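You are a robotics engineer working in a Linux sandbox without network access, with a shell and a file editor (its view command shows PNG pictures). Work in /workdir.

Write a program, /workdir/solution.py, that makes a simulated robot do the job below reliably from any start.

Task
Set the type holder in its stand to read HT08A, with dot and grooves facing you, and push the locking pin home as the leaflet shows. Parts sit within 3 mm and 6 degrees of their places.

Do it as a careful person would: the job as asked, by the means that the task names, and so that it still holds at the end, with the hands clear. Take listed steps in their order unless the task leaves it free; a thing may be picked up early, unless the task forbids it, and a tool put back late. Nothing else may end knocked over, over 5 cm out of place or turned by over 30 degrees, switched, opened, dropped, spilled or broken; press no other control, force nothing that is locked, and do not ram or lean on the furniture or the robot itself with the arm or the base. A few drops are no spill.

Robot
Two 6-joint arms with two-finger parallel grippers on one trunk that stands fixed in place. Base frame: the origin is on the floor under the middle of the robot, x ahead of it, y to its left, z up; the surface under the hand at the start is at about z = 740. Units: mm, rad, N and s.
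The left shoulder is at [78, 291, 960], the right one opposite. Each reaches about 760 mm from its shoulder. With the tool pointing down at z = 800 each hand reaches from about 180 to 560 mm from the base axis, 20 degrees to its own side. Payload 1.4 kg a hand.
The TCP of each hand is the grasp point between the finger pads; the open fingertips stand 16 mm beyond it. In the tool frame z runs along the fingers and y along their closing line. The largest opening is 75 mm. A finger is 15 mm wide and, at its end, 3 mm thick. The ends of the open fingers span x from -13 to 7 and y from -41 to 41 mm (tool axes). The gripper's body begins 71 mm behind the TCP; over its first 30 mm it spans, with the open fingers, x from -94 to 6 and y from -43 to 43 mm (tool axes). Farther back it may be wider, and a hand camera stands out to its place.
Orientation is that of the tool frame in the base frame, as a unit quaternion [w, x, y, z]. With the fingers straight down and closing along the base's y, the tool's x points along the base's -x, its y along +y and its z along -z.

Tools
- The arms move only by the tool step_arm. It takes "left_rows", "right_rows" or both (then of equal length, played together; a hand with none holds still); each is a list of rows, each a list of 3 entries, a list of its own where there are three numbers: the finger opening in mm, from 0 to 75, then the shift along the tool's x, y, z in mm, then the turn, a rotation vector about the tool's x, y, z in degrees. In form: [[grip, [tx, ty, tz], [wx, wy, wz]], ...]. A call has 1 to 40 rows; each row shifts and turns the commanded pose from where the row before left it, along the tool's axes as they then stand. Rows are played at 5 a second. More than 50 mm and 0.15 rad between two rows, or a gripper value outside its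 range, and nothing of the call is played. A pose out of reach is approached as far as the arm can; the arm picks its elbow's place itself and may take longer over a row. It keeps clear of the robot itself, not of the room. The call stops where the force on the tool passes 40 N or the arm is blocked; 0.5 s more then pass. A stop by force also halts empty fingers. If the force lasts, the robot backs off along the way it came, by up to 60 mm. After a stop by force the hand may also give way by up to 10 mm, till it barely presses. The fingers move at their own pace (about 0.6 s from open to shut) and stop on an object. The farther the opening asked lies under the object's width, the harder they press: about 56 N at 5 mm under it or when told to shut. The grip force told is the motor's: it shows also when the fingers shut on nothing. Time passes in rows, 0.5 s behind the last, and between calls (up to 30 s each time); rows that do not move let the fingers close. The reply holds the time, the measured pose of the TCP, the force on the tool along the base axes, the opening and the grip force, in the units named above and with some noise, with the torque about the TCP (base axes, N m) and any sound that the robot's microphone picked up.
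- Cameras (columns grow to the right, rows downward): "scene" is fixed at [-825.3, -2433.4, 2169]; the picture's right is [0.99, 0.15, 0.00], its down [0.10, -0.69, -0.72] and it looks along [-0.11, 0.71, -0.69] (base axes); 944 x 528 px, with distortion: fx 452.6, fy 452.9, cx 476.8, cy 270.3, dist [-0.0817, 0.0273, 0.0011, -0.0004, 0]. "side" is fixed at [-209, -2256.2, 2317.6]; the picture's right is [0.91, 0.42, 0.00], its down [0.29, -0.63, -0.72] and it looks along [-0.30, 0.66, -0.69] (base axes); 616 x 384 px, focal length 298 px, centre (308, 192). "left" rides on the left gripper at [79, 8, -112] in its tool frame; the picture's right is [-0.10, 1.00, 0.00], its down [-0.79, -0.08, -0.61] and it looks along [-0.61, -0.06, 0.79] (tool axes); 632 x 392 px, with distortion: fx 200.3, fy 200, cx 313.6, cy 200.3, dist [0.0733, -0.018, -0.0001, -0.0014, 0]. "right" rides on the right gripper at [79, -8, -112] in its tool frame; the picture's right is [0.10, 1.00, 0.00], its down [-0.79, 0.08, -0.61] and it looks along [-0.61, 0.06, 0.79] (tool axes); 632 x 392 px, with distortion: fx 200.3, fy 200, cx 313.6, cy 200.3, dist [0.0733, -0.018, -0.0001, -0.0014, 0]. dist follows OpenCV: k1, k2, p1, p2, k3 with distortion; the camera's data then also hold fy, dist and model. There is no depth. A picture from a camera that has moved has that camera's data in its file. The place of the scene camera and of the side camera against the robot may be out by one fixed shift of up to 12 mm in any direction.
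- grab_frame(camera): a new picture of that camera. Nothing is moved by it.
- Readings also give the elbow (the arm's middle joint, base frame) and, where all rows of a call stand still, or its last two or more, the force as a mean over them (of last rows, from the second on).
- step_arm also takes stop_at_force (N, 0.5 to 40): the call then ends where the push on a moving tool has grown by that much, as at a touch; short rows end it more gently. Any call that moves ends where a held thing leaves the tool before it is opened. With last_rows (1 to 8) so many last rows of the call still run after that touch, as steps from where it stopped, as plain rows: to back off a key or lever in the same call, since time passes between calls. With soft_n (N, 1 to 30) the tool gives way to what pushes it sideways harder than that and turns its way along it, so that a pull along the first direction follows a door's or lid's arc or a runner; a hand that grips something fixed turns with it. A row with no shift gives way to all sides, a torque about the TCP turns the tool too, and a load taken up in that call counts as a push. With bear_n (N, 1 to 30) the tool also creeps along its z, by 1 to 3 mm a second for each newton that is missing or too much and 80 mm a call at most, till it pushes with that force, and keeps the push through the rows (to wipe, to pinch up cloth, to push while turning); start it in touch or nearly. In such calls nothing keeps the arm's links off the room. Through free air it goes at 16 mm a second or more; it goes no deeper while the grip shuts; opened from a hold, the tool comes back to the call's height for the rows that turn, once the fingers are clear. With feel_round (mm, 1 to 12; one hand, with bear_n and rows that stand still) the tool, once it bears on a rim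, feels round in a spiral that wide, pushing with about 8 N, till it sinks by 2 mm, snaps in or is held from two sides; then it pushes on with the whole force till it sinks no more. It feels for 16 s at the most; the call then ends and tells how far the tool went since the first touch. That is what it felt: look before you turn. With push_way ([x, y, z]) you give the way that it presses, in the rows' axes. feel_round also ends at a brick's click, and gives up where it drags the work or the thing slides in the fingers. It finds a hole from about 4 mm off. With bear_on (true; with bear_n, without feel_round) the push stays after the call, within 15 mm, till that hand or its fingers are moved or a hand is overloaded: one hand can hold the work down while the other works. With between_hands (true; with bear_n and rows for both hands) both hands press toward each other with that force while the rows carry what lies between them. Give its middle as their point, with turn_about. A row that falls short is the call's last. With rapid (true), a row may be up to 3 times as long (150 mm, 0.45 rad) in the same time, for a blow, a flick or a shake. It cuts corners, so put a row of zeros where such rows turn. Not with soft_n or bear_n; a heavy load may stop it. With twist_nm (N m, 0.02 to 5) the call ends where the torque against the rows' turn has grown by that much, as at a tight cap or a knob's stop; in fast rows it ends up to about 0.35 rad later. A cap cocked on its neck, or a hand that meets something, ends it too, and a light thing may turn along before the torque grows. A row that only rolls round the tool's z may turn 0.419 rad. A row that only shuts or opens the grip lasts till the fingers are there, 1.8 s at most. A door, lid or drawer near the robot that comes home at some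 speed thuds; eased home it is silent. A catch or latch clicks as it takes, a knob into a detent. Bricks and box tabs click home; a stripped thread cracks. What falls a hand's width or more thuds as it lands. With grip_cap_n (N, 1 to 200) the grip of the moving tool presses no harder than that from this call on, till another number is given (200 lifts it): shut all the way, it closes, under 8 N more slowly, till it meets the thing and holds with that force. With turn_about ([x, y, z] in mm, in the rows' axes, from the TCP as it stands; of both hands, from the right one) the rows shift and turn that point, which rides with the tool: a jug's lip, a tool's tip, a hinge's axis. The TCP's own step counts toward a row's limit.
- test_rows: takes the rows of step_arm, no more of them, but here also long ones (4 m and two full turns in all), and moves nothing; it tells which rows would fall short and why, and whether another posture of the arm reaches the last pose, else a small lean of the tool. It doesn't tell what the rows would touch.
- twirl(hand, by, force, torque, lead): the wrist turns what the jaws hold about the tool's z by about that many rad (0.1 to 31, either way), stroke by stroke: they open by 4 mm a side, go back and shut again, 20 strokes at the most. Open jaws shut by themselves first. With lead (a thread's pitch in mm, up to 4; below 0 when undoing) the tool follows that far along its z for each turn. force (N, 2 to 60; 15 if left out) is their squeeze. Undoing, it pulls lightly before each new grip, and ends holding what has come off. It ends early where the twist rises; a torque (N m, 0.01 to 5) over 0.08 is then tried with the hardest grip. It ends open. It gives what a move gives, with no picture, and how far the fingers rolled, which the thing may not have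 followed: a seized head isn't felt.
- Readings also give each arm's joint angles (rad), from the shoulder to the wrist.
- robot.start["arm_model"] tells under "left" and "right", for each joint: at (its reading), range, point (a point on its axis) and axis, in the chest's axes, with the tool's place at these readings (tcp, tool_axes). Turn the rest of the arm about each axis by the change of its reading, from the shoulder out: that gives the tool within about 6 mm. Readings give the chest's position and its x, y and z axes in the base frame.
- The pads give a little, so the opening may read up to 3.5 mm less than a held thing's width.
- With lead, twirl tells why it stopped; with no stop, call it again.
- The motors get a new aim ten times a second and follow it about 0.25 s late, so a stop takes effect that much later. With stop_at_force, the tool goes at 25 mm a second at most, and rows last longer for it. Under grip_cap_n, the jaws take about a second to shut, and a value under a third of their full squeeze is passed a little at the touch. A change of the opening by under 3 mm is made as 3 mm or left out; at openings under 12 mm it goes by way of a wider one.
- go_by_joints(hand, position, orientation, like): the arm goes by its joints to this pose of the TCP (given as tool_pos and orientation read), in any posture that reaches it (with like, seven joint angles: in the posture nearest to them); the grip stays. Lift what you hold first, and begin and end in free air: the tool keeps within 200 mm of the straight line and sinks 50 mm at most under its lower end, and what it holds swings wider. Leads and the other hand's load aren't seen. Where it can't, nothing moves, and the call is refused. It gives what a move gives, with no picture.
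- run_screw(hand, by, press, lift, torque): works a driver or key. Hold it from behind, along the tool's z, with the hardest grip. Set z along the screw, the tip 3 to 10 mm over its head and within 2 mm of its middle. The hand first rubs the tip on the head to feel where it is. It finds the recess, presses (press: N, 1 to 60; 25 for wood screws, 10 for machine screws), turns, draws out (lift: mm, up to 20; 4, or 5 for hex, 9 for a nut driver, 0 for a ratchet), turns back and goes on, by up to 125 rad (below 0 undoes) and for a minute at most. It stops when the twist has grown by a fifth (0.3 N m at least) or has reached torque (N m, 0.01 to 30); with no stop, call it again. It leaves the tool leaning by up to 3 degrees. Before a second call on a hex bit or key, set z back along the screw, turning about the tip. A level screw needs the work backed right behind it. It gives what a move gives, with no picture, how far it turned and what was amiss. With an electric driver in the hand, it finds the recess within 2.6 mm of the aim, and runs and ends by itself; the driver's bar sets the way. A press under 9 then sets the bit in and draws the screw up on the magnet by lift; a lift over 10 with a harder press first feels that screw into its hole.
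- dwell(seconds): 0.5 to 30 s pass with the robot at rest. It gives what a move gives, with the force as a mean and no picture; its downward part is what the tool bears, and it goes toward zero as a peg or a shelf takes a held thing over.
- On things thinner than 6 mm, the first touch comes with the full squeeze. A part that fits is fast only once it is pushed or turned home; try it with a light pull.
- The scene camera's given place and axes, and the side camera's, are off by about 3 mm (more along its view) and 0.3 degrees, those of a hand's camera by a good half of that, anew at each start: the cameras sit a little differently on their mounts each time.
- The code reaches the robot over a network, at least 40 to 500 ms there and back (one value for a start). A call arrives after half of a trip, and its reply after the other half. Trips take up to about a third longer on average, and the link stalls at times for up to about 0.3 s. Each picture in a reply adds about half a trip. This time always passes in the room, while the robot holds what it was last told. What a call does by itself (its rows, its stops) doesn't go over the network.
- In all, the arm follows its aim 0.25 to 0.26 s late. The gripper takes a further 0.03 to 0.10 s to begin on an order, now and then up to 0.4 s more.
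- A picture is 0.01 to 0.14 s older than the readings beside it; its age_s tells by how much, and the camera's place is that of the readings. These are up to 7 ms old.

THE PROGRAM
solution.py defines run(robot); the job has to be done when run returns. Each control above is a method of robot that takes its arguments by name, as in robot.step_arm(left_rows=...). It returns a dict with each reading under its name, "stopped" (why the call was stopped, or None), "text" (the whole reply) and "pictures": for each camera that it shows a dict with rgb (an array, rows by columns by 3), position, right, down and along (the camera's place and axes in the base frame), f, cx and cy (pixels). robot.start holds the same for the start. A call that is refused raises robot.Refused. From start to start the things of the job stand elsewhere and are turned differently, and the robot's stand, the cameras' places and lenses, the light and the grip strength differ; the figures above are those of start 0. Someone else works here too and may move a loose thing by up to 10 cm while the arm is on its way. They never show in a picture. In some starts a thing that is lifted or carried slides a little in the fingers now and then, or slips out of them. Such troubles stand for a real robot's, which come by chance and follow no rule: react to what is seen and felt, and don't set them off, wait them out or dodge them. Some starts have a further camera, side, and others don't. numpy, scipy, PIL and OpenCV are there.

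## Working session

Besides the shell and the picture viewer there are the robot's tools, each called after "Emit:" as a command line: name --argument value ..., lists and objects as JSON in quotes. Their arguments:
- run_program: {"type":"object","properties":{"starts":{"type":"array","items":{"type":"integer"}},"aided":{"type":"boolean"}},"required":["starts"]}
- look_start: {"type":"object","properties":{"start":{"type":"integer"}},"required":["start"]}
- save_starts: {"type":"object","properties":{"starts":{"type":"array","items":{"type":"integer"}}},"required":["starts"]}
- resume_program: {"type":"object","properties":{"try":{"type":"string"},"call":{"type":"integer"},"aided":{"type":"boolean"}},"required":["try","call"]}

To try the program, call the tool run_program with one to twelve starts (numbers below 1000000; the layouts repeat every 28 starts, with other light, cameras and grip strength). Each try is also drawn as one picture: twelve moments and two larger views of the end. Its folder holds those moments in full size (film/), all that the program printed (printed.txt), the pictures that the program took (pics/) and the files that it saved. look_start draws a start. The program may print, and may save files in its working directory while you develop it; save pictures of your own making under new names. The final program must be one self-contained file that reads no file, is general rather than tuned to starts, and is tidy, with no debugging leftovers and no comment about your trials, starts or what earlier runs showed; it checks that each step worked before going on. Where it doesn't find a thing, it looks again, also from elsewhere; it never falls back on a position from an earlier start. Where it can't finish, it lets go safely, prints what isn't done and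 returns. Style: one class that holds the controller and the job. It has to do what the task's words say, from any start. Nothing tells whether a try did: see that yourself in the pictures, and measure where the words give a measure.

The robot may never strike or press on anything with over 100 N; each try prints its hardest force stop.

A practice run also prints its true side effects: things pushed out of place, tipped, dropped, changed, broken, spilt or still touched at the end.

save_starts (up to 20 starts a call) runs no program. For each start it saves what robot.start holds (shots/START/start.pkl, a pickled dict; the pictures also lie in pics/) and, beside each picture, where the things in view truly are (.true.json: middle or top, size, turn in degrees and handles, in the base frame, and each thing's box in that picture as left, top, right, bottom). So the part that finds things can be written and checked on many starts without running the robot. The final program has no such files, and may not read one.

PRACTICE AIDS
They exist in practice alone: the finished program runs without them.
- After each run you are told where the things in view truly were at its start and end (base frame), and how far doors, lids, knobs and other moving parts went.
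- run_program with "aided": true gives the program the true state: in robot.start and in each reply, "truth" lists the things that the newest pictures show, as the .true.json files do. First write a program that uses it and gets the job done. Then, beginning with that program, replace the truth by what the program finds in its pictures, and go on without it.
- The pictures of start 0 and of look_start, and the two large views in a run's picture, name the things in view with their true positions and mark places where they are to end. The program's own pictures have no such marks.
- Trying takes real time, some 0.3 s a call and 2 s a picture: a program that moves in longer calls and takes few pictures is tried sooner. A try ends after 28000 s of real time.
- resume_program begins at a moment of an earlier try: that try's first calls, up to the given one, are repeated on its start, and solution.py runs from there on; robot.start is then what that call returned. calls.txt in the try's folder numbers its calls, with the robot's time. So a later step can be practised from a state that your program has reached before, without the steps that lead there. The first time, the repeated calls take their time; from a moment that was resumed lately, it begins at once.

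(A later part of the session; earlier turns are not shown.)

```bash
cd /workdir && cat src/e_room.py src/g_hold.py
```

```text
# ---------------------------------------------------------------- what stands on the table

TALLEST = 835.0
LEAFLET_SLOPE = 1.8
CELL = 4.0
CORNER = np.array([140.0, -360.0, TABLE + 2])
GRID = (145, 215, 21)
VOXELS = (CORNER + CELL * lattice(*map(np.arange, GRID))).astype(np.float32)


def voxel_pixels(view):
    """The voxels that a view sees from near enough, and the number of the pixel of each."""
    if not hasattr(view, "voxels"):
        pose = view.pose.astype(np.float32)
        near = np.flatnonzero(norm(VOXELS - pose[:3, 3]) < 520)
        u, v = np.round(project(Record(lens=view.lens, pose=pose), VOXELS[near])).astype(np.int32).T
        inside = (u >= 0) & (u < view.lens.size[0]) & (v >= 0) & (v < view.lens.size[1])
        near, pixels = near[inside].astype(np.int32), (v * view.lens.size[0] + u)[inside]
        shown = view.clear.ravel()[pixels] > 0
        view.voxels = near[shown], pixels[shown]
    return view.voxels


def vote(views, known=()):
    """For each kind of pixel, in how many views each voxel lies on it."""
    votes = np.zeros((8, len(VOXELS)), np.uint8)
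    for view in views:
        voxels, pixels = voxel_pixels(view)
        kinds = np.where(silhouette(view, known, 2) & (view.kinds != BARE), KNOWN, view.kinds)
        votes[kinds.ravel()[pixels], voxels] += 1
    return votes.reshape((8,) + GRID).astype(np.float32)


def at_voxels(volume, P, order=0):
    index = np.moveaxis((P - CORNER) / CELL, -1, 0)
    return ndimage.map_coordinates(volume, index, order=order, mode="nearest")


def hull(votes):
    """The share of the views that don't see through each voxel, and the table's extent."""
    seen = votes.sum(axis=0)
    through = votes[BARE] + votes[WOOD] * (VOXELS[:, 2].reshape(GRID) > TABLE + 18) + 0.3 * votes[KNOWN]
    solid = 1 - through / (seen - 0.7 * votes[KNOWN] + 1e-3)
    bare = erode((votes[BARE][..., 0] > 0.5 * seen[..., 0]) | (votes[WOOD][..., 4] > 0.5 * seen[..., 4]), 3)
    labels = ndimage.label(bare)[0]
    bare = np.pad(labels == np.bincount(labels[labels > 0], minlength=2).argmax(), 20)
    closed = ndimage.distance_transform_edt(ndimage.distance_transform_edt(~bare) < 14) > 12
    return solid, ndimage.binary_fill_holes(closed)[20:-20, 20:-20]


def inside_things(things, margin):
    inside = np.zeros(len(VOXELS), bool)
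    for thing in things:
        near = np.flatnonzero(norm(VOXELS - thing.pose[:3, 3].astype(np.float32)) < thing.shape.radius + margin)
        inside[near] |= box_distance(apply(inv(thing.pose), VOXELS[near]), thing.shape.boxes) < margin
    return inside.reshape(GRID)


def map_room(views, things, stand):
    """What is in the way besides the known things: low clutter, the leaflets and the wall."""
    solid, extent = hull(vote(views, things))
    filled = (solid > 0.83) | inside_things(things, 0)
    layers = np.argmax(np.pad(np.cumsum(np.where(filled, 1, -1.5), axis=2), ((0, 0), (0, 0), (1, 0))), axis=2)
    x, y, _ = np.moveaxis(VOXELS.reshape(GRID + (3,))[..., 0, :], 2, 0)
    free = extent & (layers < 3)
    wall = np.median(np.max(y * free, axis=1)[free.any(axis=1)])
    front = np.median(x[free.argmax(axis=0), 0][free.any(axis=0)])
    before_table = (np.cumsum(free, axis=0) == 0) & (x < front + 25)
    layers[before_table | (y > wall - 12) | inside_things(things, 6).any(axis=2)] = 0
    unseen_top, behind_stand = layers == GRID[2], x > stand.pose[0, 3] + 90
    leaflets = 3 + LEAFLET_SLOPE * np.cumsum(unseen_top & behind_stand, axis=0)
    least = np.where(behind_stand & (y > stand.pose[1, 3] - 240), 0, GRID[2] + 3)
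    layers = np.where(unseen_top, np.maximum(leaflets, least), layers)
    layers = ndimage.grey_opening(layers, 2)
    distance = CELL * (ndimage.distance_transform_edt(np.arange(52) >= layers[..., None]) - 0.5)
    return Record(distance=distance.astype(np.float32), wall=wall, table=erode(extent & ~before_table, 3) > 0)


def room_distance(room, P):
    """The table, being flat and at a known height, counts as 3 mm lower."""
    return np.minimum(at_voxels(room.distance, P, 1), np.minimum(P[..., 2] - TABLE + 3, room.wall - P[..., 1]))


# ---------------------------------------------------------------- searching for the parts

def edge_score(edges, poses, views, level):
    """How well the edges lie on those of the pictures at each pose."""
    poses, edges = poses.astype(np.float32), edges.astype(np.float32)
    total, count = np.zeros(len(poses)), np.zeros(len(poses))
    for view in views:
        near = np.flatnonzero(lookup(view.clear, project(view, poses[:, :3, 3]))
                              * (norm(poses[:, :3, 3] - view.pose[:3, 3]) < 450))
        if len(near):
            seen = inv(view.pose).astype(np.float32) @ poses[near]
            uv = to_pixels(view.lens, apply(seen, edges[:, 0]))
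            along = doubled(to_pixels(view.lens, apply(seen, edges[:, 0] + edges[:, 1])) - uv)
            shown = facing(edges, -np.einsum("nji,nj->ni", seen[:, :3, :3], seen[:, :3, 3])) * lookup(view.clear, uv)
            total[near] += np.sum(np.sum(sample(view.fields[level], uv) * along, axis=2) * shown, axis=1)
            count[near] += shown.sum(axis=1)
    return total / (count + 0.4 * len(edges))


def distinct(poses, scores, count, reach, gap):
    """The best poses that differ by gap at the points in reach."""
    order = np.argsort(-scores)[:200 * count]
    marks, kept = apply(poses[order], reach).reshape(len(order), -1), []
    open_ = np.ones(len(order), bool)
    while open_.any() and len(kept) < count:
        kept.append(open_.argmax())
        open_ &= norm(marks - marks[kept[-1]]) > gap
    return poses[order[kept]]


def climb(edges, poses, views, rounds, turning=(1, 1, 1), tries=40):
    """Shakes each pose towards a better score, by (mm, degrees, blur level) a round."""
    random = np.random.default_rng(0)
    for move, degrees, level in rounds:
        x = random.normal(size=(len(poses), tries, 6)) * np.r_[[move] * 3, np.radians(degrees) * np.array(turning)]
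        x[:, 0] = 0
        shaken = np.repeat(poses[:, None], tries, axis=1)
        shaken[..., :3, 3] += x[..., :3]
        shaken[..., :3, :3] = (Rotation.from_rotvec(x[..., 3:].reshape(-1, 3)).as_matrix()
                               .reshape(x.shape[:2] + (3, 3)) @ shaken[..., :3, :3])
        scores = edge_score(edges, shaken.reshape(-1, 4, 4), views, level).reshape(-1, tries)
        poses = shaken[np.arange(len(poses)), scores.argmax(axis=1)]
    return poses, scores.max(axis=1)


def pointing(step, lowest=0, highest=90):
    """Frames whose x axes cover a band of the sphere, with their y axes level."""
    return np.concatenate([rz(np.linspace(0, 360, max(1, round(360 * np.cos(np.radians(up)) / step)), endpoint=False))
                           @ ry(-up) for up in np.arange(lowest, highest + 1, step)])


def views_of(views, point, reach=450):
    return [view for view in views
            if norm(view.pose[:3, 3] - point) < reach and lookup(view.clear, project(view, point[None]))[0]]


def sunk(thing, others):
    """How deep a thing's pose puts it into the table or into other things."""
    P = apply(thing.pose, thing.shape.skin)
    return max([TABLE - P[:, 2].min()] + [-box_distance(apply(inv(o.pose), P), o.shape.boxes).min() for o in others])


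def come_to_rest(thing, views, others):
    """Lays a part that is nearly flat on the table or on another thing exactly there; gives whether it is."""
    up = max(np.vstack([thing.pose[:3, :3].T, -thing.pose[:3, :3].T]), key=lambda axis: axis[2])
    pose = twisted(thing.pose, np.r_[0, 0, 0, np.cross(up, EZ)])
    lowest, steps = apply(pose, thing.shape.skin)[:, 2].min(), np.arange(7, -7, -0.25)
    plumb = np.r_[apply(pose, thing.shape.centre)[:2], lowest] + np.outer(steps, EZ)
    solid = plumb[:, 2] < TABLE
    for other in others:
        solid |= box_distance(apply(inv(other.pose), plumb), other.shape.boxes) < 0
    if up[2] < 0.96 or solid.argmax() == 0:
        return False
    flat = refit(sighting(detailed(thing), shift(z=steps[solid.argmax()]) @ pose), views_of(views, pose[:3, 3]), RESTING,
                 others=others, reaches=(3, 2, 1.5, 1.5))
    if flat.agreement < thing.agreement - 0.1:
        return False
    thing.pose = flat.pose
    return True


def best_fit(shape, poses, views, prior=LOOSE, others=()):
    fits = [refit(sighting(shape, pose), views_of(views, pose[:3, 3]), prior, others=others,
                  reaches=(3, 2, 2, 1.5, 1.5)) for pose in poses]
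    for thing in fits:
        thing.agreement -= 0.04 * max(sunk(thing, others) - 3.5, 0)
    return max(fits, key=lambda thing: (thing.agreement - 0.33) * np.sqrt(thing.samples), default=None)


def find_fixture(shape, views, solid, extent, turn, others=()):
    """Finds a thing that stands on the table, turned by up to so many degrees from facing the robot."""
    low, high = max(shape.boxes, key=lambda box: box[1, 2] * np.prod(box[1] - box[0]))
    inner = (low + high) / 2 + (high - low) * lattice((-0.35, 0, 0.35), (-0.3, 0.3), (-0.2, 0.25))
    places = shift(*VOXELS.reshape(GRID + (3,))[extent, 0, :2].T, TABLE) @ rz(-90)
    places = places[np.sum(at_voxels(solid * ~inside_things(others, 0), apply(places, inner)) < 0.6, axis=1) < 2]
    if not len(places):
        return None
    poses = (places[:, None] @ rz(np.arange(-turn, turn + 1, 5))).reshape(-1, 4, 4)
    poses = distinct(poses, edge_score(shape.edges[::6], poses, views, 1), 8, np.zeros((1, 3)), 10)
    poses, scores = climb(shape.edges[::2], poses, views, [(1.5, 2, 1), (1, 1, 0), (0.5, 0.5, 0)], (0, 0, 1))
    return best_fit(shape, poses[np.argsort(-scores)[:3]], views, spread(3, (0.2, 0.2, 5)), others)


def line_field(views, where):
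    """For each voxel a matrix T, such that d T d tells how well the views show an edge along d."""
    field, count = np.zeros((len(VOXELS), 3, 3), np.float32), np.full(len(VOXELS), 1, np.float32)
    for view in views:
        voxels = voxel_pixels(view)[0]
        voxels = voxels[where.ravel()[voxels]]
        uv = project(view, VOXELS[voxels])
        J = np.stack([project(view, VOXELS[voxels] + d) - uv for d in np.eye(3)], axis=2)
        J /= norm(J.reshape(-1, 6))[:, None, None] / np.sqrt(2) + 1e-6
        c, s = sample(view.fields[1], uv).T
        field[voxels] += np.swapaxes(J, 1, 2) @ np.moveaxis([[c, s], [s, -c]], 2, 0) @ J
        count[voxels] += 1
    return field.reshape(-1, 9) / count[:, None]


def voxel_steps(P):
    return np.round(P / CELL).astype(int) @ [GRID[1] * GRID[2], GRID[2], 1]


def red_dot(pose, views, others):
    """Evidence that the holder's dot is where this pose has it; below 0 if it is seen not to be."""
    dot, evidence = apply(pose, lattice((-2, 2), [-13.5], (-13, -9))), 0.0
    for view in views:
        toward = view.pose[:3, 3] - dot[0]
        weight = np.clip(-2 * unit(toward) @ pose[:3, 1] - 0.3, 0, 1) * in_sight(view, dot, others).all()
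        warm = sample(view.hue[..., 0], project(view, np.vstack([dot, dot + 14 * pose[:3, 0], dot - 14 * pose[:3, 0]])))
        evidence += weight * (norm(toward) < 450) * np.clip(4 * (warm[:4].mean() - np.median(warm[4:])) - 0.8, -0.5, 1)
    return evidence


def turn_to_dot(holder, views, others):
    poses = [holder.pose, holder.pose @ rz(180)]
    evidence = [red_dot(pose, views, others) for pose in poses]
    holder.pose, holder.sure = poses[np.argmax(evidence)], abs(evidence[0] - evidence[1]) > 0.45
    return holder


def find_holder(views, solid, extent, others):
    solid = np.clip((solid - 0.5) / 0.3, 0, 1) * ~inside_things(others, 1) * extent[..., None]
    core = ndimage.uniform_filter(solid, 5)
    field = line_field(views, ndimage.maximum_filter(core, 9) > 0.5)
    core = core.ravel()
    centres = np.flatnonzero((core > 0.55) & (VOXELS[:, 2] > TABLE + 11) & (VOXELS[:, 2] < TABLE + 68))
    rolls, rails = rx(np.arange(0, 90, 15)), lattice(np.linspace(-40, 40, 7), (-13.5, 13.5), (-13.5, 13.5))
    poses, merits = [np.zeros((0, 4, 4))], []
    for axis in pointing(7):
        d = axis[:3, 0]
        full = centres[(np.abs(VOXELS[centres, 2] - TABLE - 45) < 41 - 40 * d[2]) | (d[2] > 0.9)]
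        full = full[core.take(full[:, None] + voxel_steps(np.outer((-34, -17, 17, 34), d)), mode="clip").min(axis=1) > 0.5]
        lines = field @ np.outer(d, d).ravel().astype(np.float32)
        merit = lines.take(full[:, None, None] + voxel_steps(apply(axis @ rolls, rails)), mode="clip").mean(axis=2)
        order = np.argsort(-merit.max(axis=1))
        best = order[np.unique(np.round(VOXELS[full[order], :2] / 24) @ [100, 1], return_index=True)[1]]
        poses.append(shift(*VOXELS[full[best]].T) @ axis @ rolls[merit[best].argmax(axis=1)])
        merits += list(merit[best].max(axis=1))
    if not merits:
        return []
    poses, merits = np.concatenate(poses), np.array(merits)
    cells = np.round(poses[:, :2, 3] / 60) @ [100, 1]
    poses = np.concatenate([distinct(poses[cells == cell], merits[cells == cell], 4, np.outer((-40, 40), EX), 16)
                            for cell in np.unique(cells) if merits[cells == cell].max() > 0.45 * merits.max()])
    prism = box_edges(-HEAD_HALF, HEAD_HALF, gap=13)
    poses, scores = climb(prism, poses, views, [(2, 4, 1), (1.5, 3, 1), (1, 2, 1), (1, 2, 0), (0.6, 1, 0)])
    poses = distinct(poses, scores, 20, np.outer((-40, 40), EX), 6)
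    poses = (poses[:, None] @ rx(np.arange(0, 360, 90)) @ shift(z=13.5)).reshape(-1, 4, 4)
    poses = poses[apply(poses, HOLDER.skin)[..., 2].min(axis=1) > TABLE - 9]
    poses = poses[np.argsort(-edge_score(HOLDER.edges, poses, views, 0))[:8]]
    poses, scores = climb(HOLDER.edges[::2], poses, views, [(1.5, 1.5, 0), (0.7, 0.7, 0)])
    holder = best_fit(HOLDER, poses[np.argsort(-scores)[:5]], views, others=others)
    holder.name = "holder"
    return [turn_to_dot(holder, views, others)]


def find_pin(views, votes, extent, others):
    brass = ndimage.gaussian_filter(votes[BRASS] / (votes.sum(axis=0) + 1), 0.7) * extent[..., None]
    brass[inside_things(others, 2)] = 0
    found = []
    for _ in range(3):
        if brass.max() < 0.12:
            break
        head = VOXELS[brass.argmax()]
        brass[(norm(VOXELS - head) < 25).reshape(GRID)] = 0
        poses = shift(*head) @ pointing(3, -30, 30) @ shift(-PIN_HEAD / 2)
        rod = edge((-84, 0, 0), (-1, 0, 0), EZ, -EZ, gap=5)
        poses = poses[apply(poses, rod[:1, 0])[:, 0, 2] > TABLE - 4]
        poses = distinct(poses, edge_score(rod, poses, views, 1), 3, rod[:1, 0], 12)
        poses, _ = climb(rod, poses, views, [(1.5, 1.5, 1), (1, 1, 1)])
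        found.append(best_fit(PIN, poses, views, others=others))
        found[-1].name, found[-1].sure = "pin", True
    return sorted(found, key=lambda thing: thing.agreement)[-1:]


# ---------------------------------------------------------------- ways to hold and seat the parts

PAD = 10.0  # from the TCP to the middle of a fingertip's pad
REGRASP = 5.0  # the cost of setting a part down to grip it anew
HAND_CORNERS = np.insert(hand_points(30)[0][ConvexHull(hand_points(30)[0]).vertices], 3, 1, axis=1)
PAD_POINTS = np.array([(x, 0, z) for z in range(14, -14, -2) for x in range(6, -34, -2)
                       if x > np.interp(-z, -FINGER[:, 0], FINGER[:, 1])], float)


def grasps_on(box, turns, across, along, weight, centre):
    """Tool poses that pinch a box along the y axis of each turn, and what each costs for a weak hold."""
    x, z, pitch = lattice(across, along, np.arange(-180, 180, 10)).T
    tools = (shift(*box.mean(axis=0)) @ turns[:, None] @ shift(x, 0, z) @ ry(pitch) @ shift(z=-PAD)).reshape(-1, 4, 4)
    touching = box_distance(apply(tools, PAD_POINTS), box[None]) < 0
    tools, touching = tools[touching.sum(axis=1) > 16], touching[touching.sum(axis=1) > 16]
    share = touching / touching.sum(axis=1, keepdims=True)
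    middle = share @ PAD_POINTS
    patch = np.sum(share * norm(PAD_POINTS - middle[:, None]), axis=1)
    lever = norm((apply(inv(tools), [centre])[:, 0] - middle)[:, ::2])
    return tools, (10 + 0.15 * weight * lever) / patch + 0.1 * np.abs(middle[:, 0] + 2)


def equip(shape, width, weight, centre, sink, holds, rests):
    """Adds to a shape its grasps and its poses of rest on a table, with their costs.

    sink is how far the fingers go beyond a grasp to be sure of its depth."""
    shape.width, shape.weight, shape.centre, shape.sink = width, weight, np.array(centre, float), sink
    shape.reach = norm(shape.skin - centre).max()
    shape.grasps, shape.costs = map(np.concatenate, zip(*[grasps_on(*hold, weight, centre) for hold in holds]))
    shape.rests = [(shift(z=-apply(turn, shape.skin)[:, 2].min()) @ turn @ shift(*-shape.centre * [1, 1, 0]), cost)
                   for turn, cost in rests]


equip(TYPE, 14.0, 0.6, (0, 0, 0), 1.0,
      [(TYPE.boxes[0], rz((0, 90, 180, 270)), (-3, 0, 3), (-10, 0, 6, 11, 15, 18))],
      [(rx(0), 0), (rx(90), 2), (ry(90), 2)])
equip(HOLDER, 27.0, 4.6, (0, 0, -21), 1.0,
      [(HOLDER.boxes[0], rz((0, 180)), (-30, -15, 0, 15, 30), (-5, 0, 4)),
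       (HOLDER.boxes[0], rx((-90, 90)), (-36, -28, -20, 20, 28, 36), (-6, 0, 6))],
      [(rx(0), 0.5), (ry(90), 1), (ry(-90), 1)])
equip(PIN, 14.0, 0.4, (-12, 0, 0), 3.5,
      [(PIN.boxes[1], (rx((-20, 0, 20))[:, None] @ rz((0, 180))).reshape(-1, 4, 4), (-3, 0, 3), (0, 2, 4))],
      [(ry(-2.9), 0)])
PIN.costs += norm(PIN.grasps[:, 0, :3] + [np.cos(0.45), 0, np.sin(0.45)])


def holder_seats(stand):
    """Ways to seat a part: the hole's mouth (z outward), the part's foot, and how the foot is led in."""
    return [Record(hole=stand @ shift(z=SEAT), foot=shift(z=-HOLDER_HEIGHT), depth=39.0, least=39.0, cost=0.0,
                   low=SHANK_RADIUS * way, lean=9.0, rub=50.0, dip=1.0, bias=3.0, hover=25.0, press=3.0, slide=4.0, push=8.0, hands=HANDS)
            for way in (EX, -EY)]


def type_seats(holder, slot):
    return [Record(hole=holder @ shift((slot - 2) * SLOT_PITCH), foot=shift(z=-TYPE_HALF[2]), depth=SLOT_DEPTH,
                   least=8.0, cost=cost, low=np.array([7.0, back, 0]), lean=14.0, rub=50.0, dip=1.0, bias=3.5, hover=33.0,
                   press=2.5, slide=5.0, push=4.0, hands=HANDS) for back, cost in ((7, 0.0), (-7, 0.3))]


def pin_seats(holder):
    return [Record(hole=holder @ shift(*PIN_HOLE) @ ry(90) @ rz(roll), foot=shift(-PIN_SHAFT) @ ry(90),
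                   depth=90.0, least=90.0, cost=0.0, low=0 * EX, lean=0.0, rub=50.0, dip=1.0, bias=0.0, hover=22.0,
                   press=2.0, slide=0.0, push=12.0, hands=HANDS[1:]) for roll in (0, -20, 20)]


def seat_pose(seat, height, aside=0.0, lean=0.0):
    """The part's pose with its foot so far out of the hole, moved and leaning towards its low point."""
    way = unit(seat.low)
    return (seat.hole @ shift(*(seat.low + aside * way + height * EZ))
            @ frame(rotation(np.cross(EZ, way) * np.radians(lean))) @ shift(*-seat.low) @ inv(seat.foot))


def way_up(tools):
    """The steepest way up that the part between open fingers doesn't bar."""
    return unit(EZ - tools[..., :3, 1] * tools[..., 2:3, 1])


def moved(M, by):
    return shift(*np.moveaxis(by, -1, 0)) @ M


def crowding(room):
    """The cost of having only so much room."""
    return np.where(room > 1, 6 / (1 + np.maximum(room, 1)), np.inf)


def title(name):
    return f"type {name}" if len(name) == 1 else name
```

```bash
cd /workdir && cat src/m_ctrl.py src/n_find.py
```

```text
# ---------------------------------------------------------------- the robot and its job

ORDER = ("holder", *WORD, "pin")
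PROBES = [(0, 0), (-3.5, 0), (3.5, 0), (-2, 3), (2, -3), (2, 3), (-2, -3), (-7, 0), (7, 0)]  # mm down and aside
STIFFNESS = np.array([300, 380, 340, 23, 27, 20.0])  # N m / rad
FRICTION = np.radians([0.06, 0.28, 0.14, 0.38, 0.40, 0.42])
CRUISE = 825.0  # the lowest point of a hand and its load in travel
PARKED = {"left": leaning(290, 335, 950), "right": leaning(310, -370, 950)}
OUTLOOKS = leaning(0, 0, 0, *lattice(range(-180, 180, 20), range(-45, 31, 15), (-25, 0, 25)).T)
SIGHTS = unit([(0, 0, 1), (0, -0.4, 1), (0.7, -0.2, 1), (-0.7, -0.2, 1)])  # in a camera's frame
SURVEY = {"left": [(260, 290, 900, -10, 0, -30), (360, 320, 900, -80, -5, -15), (520, 290, 890, -100, -15, 10),
                   (540, 180, 900, -120, -5, 30), (350, 100, 910, -130, -30, 20), (490, 40, 890, -130, 10, 5),
                   (230, 70, 930, 0, 15, 20), (510, 30, 900, 70, -25, -25), (470, 340, 890, 80, 20, 10),
                   (280, 220, 900, 110, -25, 15), (270, 260, 950, 80, 5, -35)],
          "right": [(350, -200, 900, -90, -30, 15), (230, -10, 950, -20, 20, 25), (440, -220, 890, -80, 25, -5),
                    (420, 60, 900, -40, -25, 10), (280, -90, 900, 100, -25, -5), (520, 30, 900, 120, -20, -25),
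                    (430, -210, 890, 100, 35, 5), (540, -130, 920, 130, 0, -30), (240, -210, 960, 90, 30, -5)]}


class Trouble(Exception):
    """A step that did not work."""


def other_hand(hand):
    return HANDS[hand == "left"]


class TypeSetter:
    """Drives both arms and does the job."""

    def __init__(self, robot):
        self.robot = robot
        self.reply = robot.start
        self.things, self.fixed, self.parts, self.last_seen = [], [], {}, {}
        self.misses, self.failures = [], []
        self.stand = self.area = self.room = self.table = None
        self.surveys = 0
        self.arms = {hand: arm_geometry(robot.start["arm_model"][hand]) for hand in HANDS}
        for hand, arm in self.arms.items():
            picture = robot.start["pictures"][hand]
            tool = robot.start["arm_model"][hand]
            arm.aim = axes_frame(tool["tool_axes"], np.array(tool["tcp"]) + SHOULDER_Z * EZ)
            arm.mount = inv(arm.aim) @ camera_pose(picture)
            arm.lens = lens_of(picture)
            arm.q = arm.goal = solve_joints(arm, arm.aim)[0]
            arm.errors, arm.lag, arm.slack, arm.trim = np.zeros(24), np.zeros(6), np.zeros(6), np.zeros(6)
            arm.grip, arm.hue, arm.held, arm.masks = 75.0, None, None, {}

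    # ------------------------------------------------------------ readings

    def note(self, reply):
        self.reply = reply
        for hand, arm in self.arms.items():
            q = solve_joints(arm, read_pose(reply, hand))[0]
            moved = np.abs(q - arm.q) > 0.003
            arm.lag = np.where(moved, np.sign(q - arm.q), arm.lag)
            arm.q = q
            if arm.held:
                arm.held.pose = self.tool(hand) @ arm.held.grip
        return reply

    def frames(self, hand):
        """Where the links and the tool truly are."""
        arm = self.arms[hand]
        return link_frames(arm, arm.q + joint_error(arm, gravity_load(link_frames(arm, arm.q)), arm.lag))

    def tool(self, hand):
        return self.frames(hand)[6]

    def motor_angles(self, hand, pose):
        """The joint readings at which the tool truly has this pose."""
        arm = self.arms[hand]
        q = solve_joints(arm, pose)[0]
        return q - joint_error(arm, gravity_load(link_frames(arm, q)), arm.lag)

    def opening(self, hand):
        return self.reply[hand + "_width"]

    def holding(self, thing):
        return next((hand for hand in HANDS if self.arms[hand].held is thing), None)

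    def clear_pixels(self, hand, view):
        """Where the robot itself is not in a camera's picture."""
        arm, other, width = self.arms[hand], other_hand(hand), round(self.opening(hand))
        if width not in arm.masks:
            arm.masks[width] = own_hand_mask(arm.lens, true_mount(arm), width)
        return 1 - (arm.masks[width] | other_arm_mask(view, self.frames(other), self.opening(other)))

    def look(self, hand):
        arm = self.arms[hand]
        picture = self.robot.grab_frame(camera=hand)["pictures"][hand]
        q = solve_joints(arm, camera_pose(picture) @ inv(arm.mount))[0]
        view = Record(hand=hand, rgb=picture["rgb"], lens=arm.lens, q=q, lag=arm.lag, scatter=np.zeros(6),
                      load=gravity_load(link_frames(arm, q)))
        place_view(arm, view)
        view.clear = self.clear_pixels(hand, view)
        add_colours(view)
        add_edges(view)
        if arm.hue is not None:
            mark_table(view, arm.hue)
        view.reckoned = view.pose
        if self.table:
            align(view, self.table)
        return view

    # ------------------------------------------------------------ room to move

    def others(self, *apart):
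        """The known things but these and those in the hands."""
        return [thing for thing in self.things if not self.holding(thing) and thing not in apart]

    def distance(self, P, apart=()):
        """How far points are from the table, the trunk and all that stands on the table."""
        d = P[..., 2] - TALLEST if self.room is None else room_distance(self.room, P)
        near = P[..., 0] < 230
        d[near] = np.minimum(d[near], box_distance(P[near], TRUNK))
        low = P[..., 2] < TALLEST + 50
        P, gap = P[low], d[low]
        for thing in self.others(*apart):
            near = np.sum((P - thing.pose[:3, 3]) ** 2, axis=1) < (thing.shape.radius + 30) ** 2
            gap[near] = np.minimum(gap[near], box_distance(apply(inv(thing.pose), P[near]), thing.shape.boxes))
        d[low] = gap
        return d

    def body(self, hand, poses, opening, load):
        """Points of the hand, its load and the forearm at each tool pose, and the room to allow round each."""
        points, room = hand_points(round(self.opening(hand) if opening is None else opening))
        if load is not None:
            points, room = np.vstack([points, load]), np.r_[room, np.zeros(len(load))]
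        beads, radii = arm_beads(link_frames(self.arms[hand], solve_joints(self.arms[hand], poses)[0]))
        return np.concatenate([apply(poses, points), beads[:, 5:]], axis=1), np.r_[room, radii[5:]]

    def clearance(self, hand, poses, opening=None, load=None, apart=()):
        """The room that an arm has at each tool pose; load holds points that ride in the tool."""
        bodies = (self.body(hand, some, opening, load) for some in np.array_split(poses, len(poses) // 200 + 1))
        return np.concatenate([np.min(self.distance(P, apart) - room, axis=1) for P, room in bodies])

    def arm_gap(self, hand, poses):
        """The room between the arms with one of them at each tool pose."""
        other = other_hand(hand)
        P, room = self.body(hand, np.asarray(poses), None, self.load(hand))
        some = (np.arange(len(room)) % 5 == 0) | (room > 10)
        P, frames = P[:, some], self.frames(other)
        centres, sizes = arm_beads(frames)
        gap = np.minimum(box_distance(apply(inv(frames[6]), P), HAND_OUTLINE),
                         np.min(norm(P[:, :, None] - centres) - sizes, axis=2) - 20)
        held = self.arms[other].held
        if held:
            gap = np.minimum(gap, box_distance(apply(inv(held.pose), P), held.shape.boxes))
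        return np.min(gap - room[some], axis=1) - 10

    def freedom(self, hand, poses):
        return np.minimum(self.clearance(hand, poses, load=self.load(hand)), self.arm_gap(hand, poses))

    def load(self, hand):
        held = self.arms[hand].held
        return None if held is None else apply(held.grip, held.shape.skin)

    def joint_line(self, hand, A, B, stride=32.0):
        """Tool poses from A to B with all joints moving evenly."""
        arm = self.arms[hand]
        a, b = solve_joints(arm, np.array([A, B]))[0]
        poses = tool_pose(arm, np.linspace(a, b, 21))
        pace = max(norm(np.diff(poses[:, :3, 3], axis=0)).max() / stride,
                   angle_between(poses[1:], poses[:-1]).max() / (stride * 0.19))
        return list(tool_pose(arm, np.linspace(a, b, int(20 * pace) + 2)[1:]))

    def route(self, hand, goal):
        """Stops on a free way to the goal, or None."""
        start = self.tool(hand)
        ends = np.array([start, goal])
        least = np.minimum(self.freedom(hand, ends) - 1.5, 15)
        tried = {}

        def free(A, B):
            key = A.tobytes() + B.tobytes()
            if key not in tried:
                poses = np.array(self.joint_line(hand, A, B, 14.0))
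                gone = norm(poses[:, None, :3, 3] - ends[:, :3, 3])
                need = np.minimum((least + 0.15 * gone).min(axis=1), 15)
                tried[key] = np.all(self.freedom(hand, poses) >= need)
            return tried[key]

        def above(M):
            inward = unit((self.arms[hand].links[0] - M[:3, 3]) * [1, 1, 0])
            poses = [moved(M, up * EZ + back * inward) for up in (35, 70, 110, 160) for back in (0, 45, -45)]
            return [M] + [pose for pose in poses if solve_joints(self.arms[hand], pose)[1] > 0.05]

        side = 1 if hand == "left" else -1
        hubs = [[]] + [[leaning(x, side * y, 960, -20 * side, 15)] for x, y in ((380, 220), (330, 330), (400, 80))]
        ways = [[start, A, *hub, B, goal] for hub in hubs for A in above(start) for B in above(goal)]
        ways.sort(key=lambda way: norm(np.diff(np.array(way)[:, :3, 3], axis=0)).sum() + 200 * len(way))
        for way in ways:
            if free(*way[:2]) and free(*way[-2:]) and all(free(A, B) for A, B in zip(way[1:-2], way[2:-1])):
                return way
        return None

    # ------------------------------------------------------------ motion

    def rows(self, hand, aims):
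        """The rows that take the arm's aim through these poses, and where they leave it."""
        arm, rows = self.arms[hand], []
        end = arm.aim
        for aim in aims:
            count = int(max(norm(aim[:3, 3] - end[:3, 3]) / 45, angle_between(aim, end) / 8)) + 1
            for pose in between(end, aim, count):
                step = inv(end) @ pose
                move, turn = step[:3, 3].round(1), np.degrees(rotation_vector(step)).round(1)
                rows.append([float(arm.grip), move.tolist(), turn.tolist()])
                end = end @ frame(rotation(np.radians(turn)), move)
        return rows, end

    def play(self, hand, aims):
        arm = self.arms[hand]
        rows, arm.aim = self.rows(hand, aims)
        for first in range(0, len(rows), 40):
            reply = self.note(self.robot.step_arm(**{hand + "_rows": rows[first:first + 40]}))
            if reply["stopped"] or "out of reach" in reply["text"]:
                arm.aim = read_pose(reply, hand)
                arm.slack, arm.trim = np.zeros(6), np.zeros(6)
                raise Trouble(f"the {hand} arm stopped short: {reply['stopped'] or 'out of reach'}")

    def follow(self, hand, poses, force=np.zeros(3), at=np.zeros(3), hold=2):
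        """Moves through poses, with leads for friction, the load and a force (one, or one per pose) at a tool point."""
        arm, aims = self.arms[hand], []
        weight = arm.held.shape.weight if arm.held else 0.0
        for pose, push in zip(poses, np.broadcast_to(force, (len(poses), 3))):
            goal, margin = solve_joints(arm, pose)
            if margin < -0.3:
                raise Trouble(f"a place is out of the {hand} arm's reach")
            arm.slack, arm.goal = np.clip(arm.slack + 2 * (goal - arm.goal), -FRICTION, FRICTION), goal
            q = self.motor_angles(hand, pose)
            frames = link_frames(arm, q)
            torque = (push @ jacobian(frames, apply(frames[6], at))[:3]
                      + weight * jacobian(frames, apply(frames[6], 15 * EZ))[2]) / 1000
            aims.append(tool_pose(arm, q + arm.slack + arm.trim + torque / STIFFNESS))
        self.play(hand, aims + aims[-1:] * hold)

    def straight(self, hand, pose, stride=12.0, **options):
        start = self.tool(hand)
        count = int(max(norm(pose[:3, 3] - start[:3, 3]), angle_between(start, pose) / 0.3) / stride) + 1
        self.follow(hand, between(start, pose, count), **options)

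    def settle(self, hand, pose, within=0.9):
        arm = self.arms[hand]
        for _ in range(5):
            tool = self.tool(hand)
            if norm(tool[:3, 3] - pose[:3, 3]) < within and angle_between(tool, pose) < 0.6 * within:
                break
            short = self.motor_angles(hand, pose) - arm.q
            arm.slack = np.clip(arm.slack + 1.5 * short, -FRICTION, FRICTION)
            arm.trim = arm.trim + 0.5 * short
            self.follow(hand, [pose], hold=1)

    def travel(self, hand, goal):
        """Goes by a free way, if there is one."""
        way = self.route(hand, goal) if self.arm_gap(hand, [goal])[0] > 0 else None
        if not way:
            return False
        poses = [pose for A, B in zip(way, way[1:]) if A is way[0] or not np.allclose(A, B)
                 for pose in self.joint_line(hand, A, B)]
        if self.arm_gap(hand, poses).min() < 50:
            aims = [tool_pose(self.arms[hand], self.motor_angles(hand, pose)) for pose in poses]
            if "would meet" in self.robot.test_rows(**{hand + "_rows": self.rows(hand, aims)[0][:40]})["text"]:
                return False
        self.follow(hand, poses, hold=3)
        return True

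    def give_way(self, hand, poses):
        """Takes the other arm away if it is near these poses."""
        if self.arm_gap(hand, poses).min() < 30:
            self.park(other_hand(hand))

    def move(self, hand, goal, further=()):
        self.give_way(hand, [goal, *further])
        if not self.travel(hand, goal):
            self.park(other_hand(hand))
            if not self.travel(hand, goal):
                raise Trouble(f"no free way for the {hand} arm")

    def park(self, hand):
        if norm(self.tool(hand)[:3, 3] - PARKED[hand][:3, 3]) > 30 and not self.travel(hand, PARKED[hand]):
            raise Trouble(f"no free way back for the {hand} arm")

    def raised(self, hand, tool, way=EZ):
        """The tool's pose drawn up to the height of travel, or as near to it as the arm reaches."""
        lowest = self.body(hand, tool[None], None, self.load(hand))[0][..., 2].min()
        poses = moved(tool, np.outer(np.linspace(0, max(CRUISE - lowest, 10) / way[2], 12), way))
        return poses[np.flatnonzero(np.r_[solve_joints(self.arms[hand], poses[1:])[1] < 0.03, True])[0]]

    def rise(self, hand):
        tool = self.tool(hand)
        high = self.raised(hand, tool, EZ if self.arms[hand].held else way_up(tool))
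        self.follow(hand, [twisted(tool, twist_between(tool, high) * share) for share in np.linspace(0.2, 1, 9) ** 2])

    def set_grip(self, hand, opening):
        self.arms[hand].grip = opening
        self.play(hand, [self.arms[hand].aim])

    # ------------------------------------------------------------ looking

    def look_at(self, hand, points, liking, reach=(175, 215, 270, 330, 400)):
        """A picture of the points from the free place whose line of sight is liked best, or None."""
        arm, points, here = self.arms[hand], np.array(points), self.tool(hand)
        targets = apply(arm.mount, (np.array(reach)[:, None, None] * SIGHTS).reshape(-1, 3))
        poses = (shift(*points.mean(axis=0)) @ OUTLOOKS[:, None] @ shift(*-targets.T)).reshape(-1, 4, 4)
        poses = np.concatenate([[here], poses[solve_joints(arm, poses)[1] > 0.12]])
        sights = (poses @ arm.mount)[:, :3, 3] - points.mean(axis=0)
        merits = (liking(unit(sights)) - np.maximum(norm(sights), reach[0]) / 700 - angle_between(poses, here) / 1500
                  - norm(poses[:, :3, 3] - here[:3, 3]) / 4000 + 0.1 * (np.arange(len(poses)) == 0))
        order, tried = np.argsort(-merits), 0
        things = [thing for thing in self.others() if box_distance(apply(inv(thing.pose), points), thing.shape.boxes).min() > 0]
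        for some in np.array_split(order, len(order) // 60 + 1):
            for i in some[(self.clearance(hand, poses[some]) > 18) & (self.arm_gap(hand, poses[some]) > 33)]:
                view = Record(lens=arm.lens, pose=poses[i] @ true_mount(arm))
                view.clear = erode(self.clear_pixels(hand, view), 9)
                ray = points.mean(axis=0) + np.outer(np.arange(25, 150, 5), unit(sights[i]))
                if in_sight(view, points, things).all() and (self.room is None or room_distance(self.room, ray).min() > 0):
                    if i == 0 or self.travel(hand, poses[i]):
                        return self.look(hand)
                    tried += 1
                    if tried > 3:
                        return None
        return None

    def look_from(self, points, direction, reach=(175, 215, 270)):
        """A picture of the points from about this direction, by the free hand that is better placed."""
        middle, free = np.mean(points, axis=0), [hand for hand in HANDS if not self.arms[hand].held]

        def nearest_sight(hand):
            arm = self.arms[hand]
            poses = shift(*middle) @ OUTLOOKS @ shift(*-apply(arm.mount, reach[0] * EZ))
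            sights = unit((poses @ arm.mount)[:, :3, 3] - middle) @ direction
            return np.max(sights * (solve_joints(arm, poses)[1] > 0.12)) - norm(self.tool(hand)[:3, 3] - middle) / 4000

        for hand in sorted(free, key=nearest_sight, reverse=True):
            other = other_hand(hand)
            if other in free and norm(self.tool(other)[:2, 3] - middle[:2]) < 250:
                self.travel(other, PARKED[other])
            view = self.look_at(hand, points, lambda sights: 2 * sights @ direction, reach)
            if view:
                return view
        return None

    def look_round(self, point, count=6):
        """Pictures of a place and its surroundings from all sides."""
        point = np.r_[point[:2], TABLE + 45]
        views = [self.look_from([point], unit([np.cos(angle), np.sin(angle), 1.1 + 0.7 * (k % 2)]), (230, 270))
                 for k, angle in enumerate(np.linspace(0, 2 * np.pi, count, endpoint=False))]
        return [view for view in views if view]

    def survey(self, turn=0):
        """Pictures of the whole table from both hands."""
        views = []
        for hand in HANDS[::-1]:
            self.park(other_hand(hand))
            for place in SURVEY[hand]:
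                pose = leaning(*place) @ rz(turn)
                if solve_joints(self.arms[hand], pose)[1] > 0.03 and self.travel(hand, pose):
                    views.append(self.look(hand))
        return views

    def calibrate(self, views):
        for hand, arm in self.arms.items():
            own = [view for view in views if view.hand == hand]
            arm.hue = table_hue(own)
            for view in own:
                mark_table(view, arm.hue)
        for reach, cell, sigma, step in ((16, 3, 5, 16), (8, 1.5, 1.5, 28), (4, 1.2, 0.7, 24)):
            adjust_errors(self.arms, views, match_table(views, reach, cell, step), sigma)
        for arm in self.arms.values():
            arm.masks = {}
        self.table = table_map(views)

    # ------------------------------------------------------------ finding things

    def take_stock(self):
        """Calibrates the arms, finds the stand and the parts, and maps what else is on the table."""
        views = self.survey()
        self.calibrate(views)
        for turn in (20, -20, None):
            solid, extent = hull(vote(views))
            self.stand = find_fixture(STAND, views, solid, extent, 25)
            if self.stand and self.stand.agreement > 0.4:
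                break
            if turn is None:
                raise Trouble("the stand isn't found")
            views = views[::2] + self.survey(turn)
        self.things, self.fixed = [self.stand], [self.stand]
        self.area = extent & (VOXELS[:, 1].reshape(GRID)[..., 0] > self.stand.pose[1, 3] - 330)
        for shape, name in ((TYPE_BLOCK, None), (HOLDER, "holder"), (HOLDER_BLOCK, None), (PIN, "pin"), (TYPE, "type")):
            if name:
                self.search(shape, views, self.area)
            else:
                block = find_fixture(shape, views, solid, self.area, 45, self.things)
                self.things += [block] if block and block.agreement > 0.4 else []
        self.room = map_room(views, self.things, self.stand)

    def search(self, shape, views, area):
        """Looks in pictures for parts of a shape and takes note of those that show well."""
        votes, known = vote(views), self.others()
        if shape is TYPE:
            found, least = find_types(views, votes, area[..., None], known), 0.6
        elif shape is HOLDER:
            found, least = find_holder(views, hull(votes)[0], area, known), 0.44
        else:
            found, least = find_pin(views, votes, area, known), 0.36
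        for thing in found:
            resting = shape is not PIN and come_to_rest(thing, views, known)
            likely = thing.agreement > (0.47 if resting and shape is TYPE else least)
            if thing.evidence > READABLE or likely and (shape is not TYPE or abs(sunk(thing, known)) < 4):
                self.things.append(thing)
                self.enrol(thing)

    def enrol(self, thing):
        """Files a part under its name, in place of any earlier sighting."""
        self.parts = {name: part for name, part in self.parts.items() if part is not thing}
        if thing.shape is not TYPE or thing.evidence > READABLE:
            earlier = self.parts.get(thing.name, thing)
            if earlier is not thing and earlier not in self.fixed:
                self.forget(earlier)
            self.parts.setdefault(thing.name, thing)

    def forget(self, thing):
        self.things = [other for other in self.things if other is not thing]
        self.parts = {name: part for name, part in self.parts.items() if part is not thing}

    def inspect(self, thing):
        """Looks at a part from more sides until it is sure what it is and which way it faces."""
        def sides():
            for normal in np.array([EZ, -EZ, -EY, EY, EX, -EX] if thing.shape is TYPE else [-EY, EY]) @ thing.pose[:3, :3].T:
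                yield normal, 0
            for swing in (-25, 25) if thing.evidence > 5 else ():
                for normal in np.array([EZ, -EY]) @ thing.pose[:3, :3].T:
                    yield normal, swing

        views, agreements, others, thing.inspected = [], [], self.others(thing), True
        for normal, swing in sides():
            if thing.sure or normal[2] < -0.6:
                continue
            rim = np.max(thing.shape.boxes[0] @ thing.pose[:3, :3].T @ normal)
            view = self.look_from([thing.pose[:3, 3] + (rim + 1) * normal], apply(rz(swing), unit(normal + 0.6 * EZ)),
                                  (150, 180, 220))
            if view is None:
                continue
            shown = as_shown(thing, view, others)
            views, agreements = views + [view], agreements + [shown.agreement] * int(shown.samples > 35)
            if len(agreements) > 2 and np.mean(sorted(agreements)[-2:]) < 0.42:
                self.lose(thing)
                return False
            if thing.shape is TYPE:
                read_type(thing, read_view(view, shown.pose, others), others)
                self.enrol(thing)
            else:
                turn_to_dot(thing, views, others)
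        return thing.sure
```

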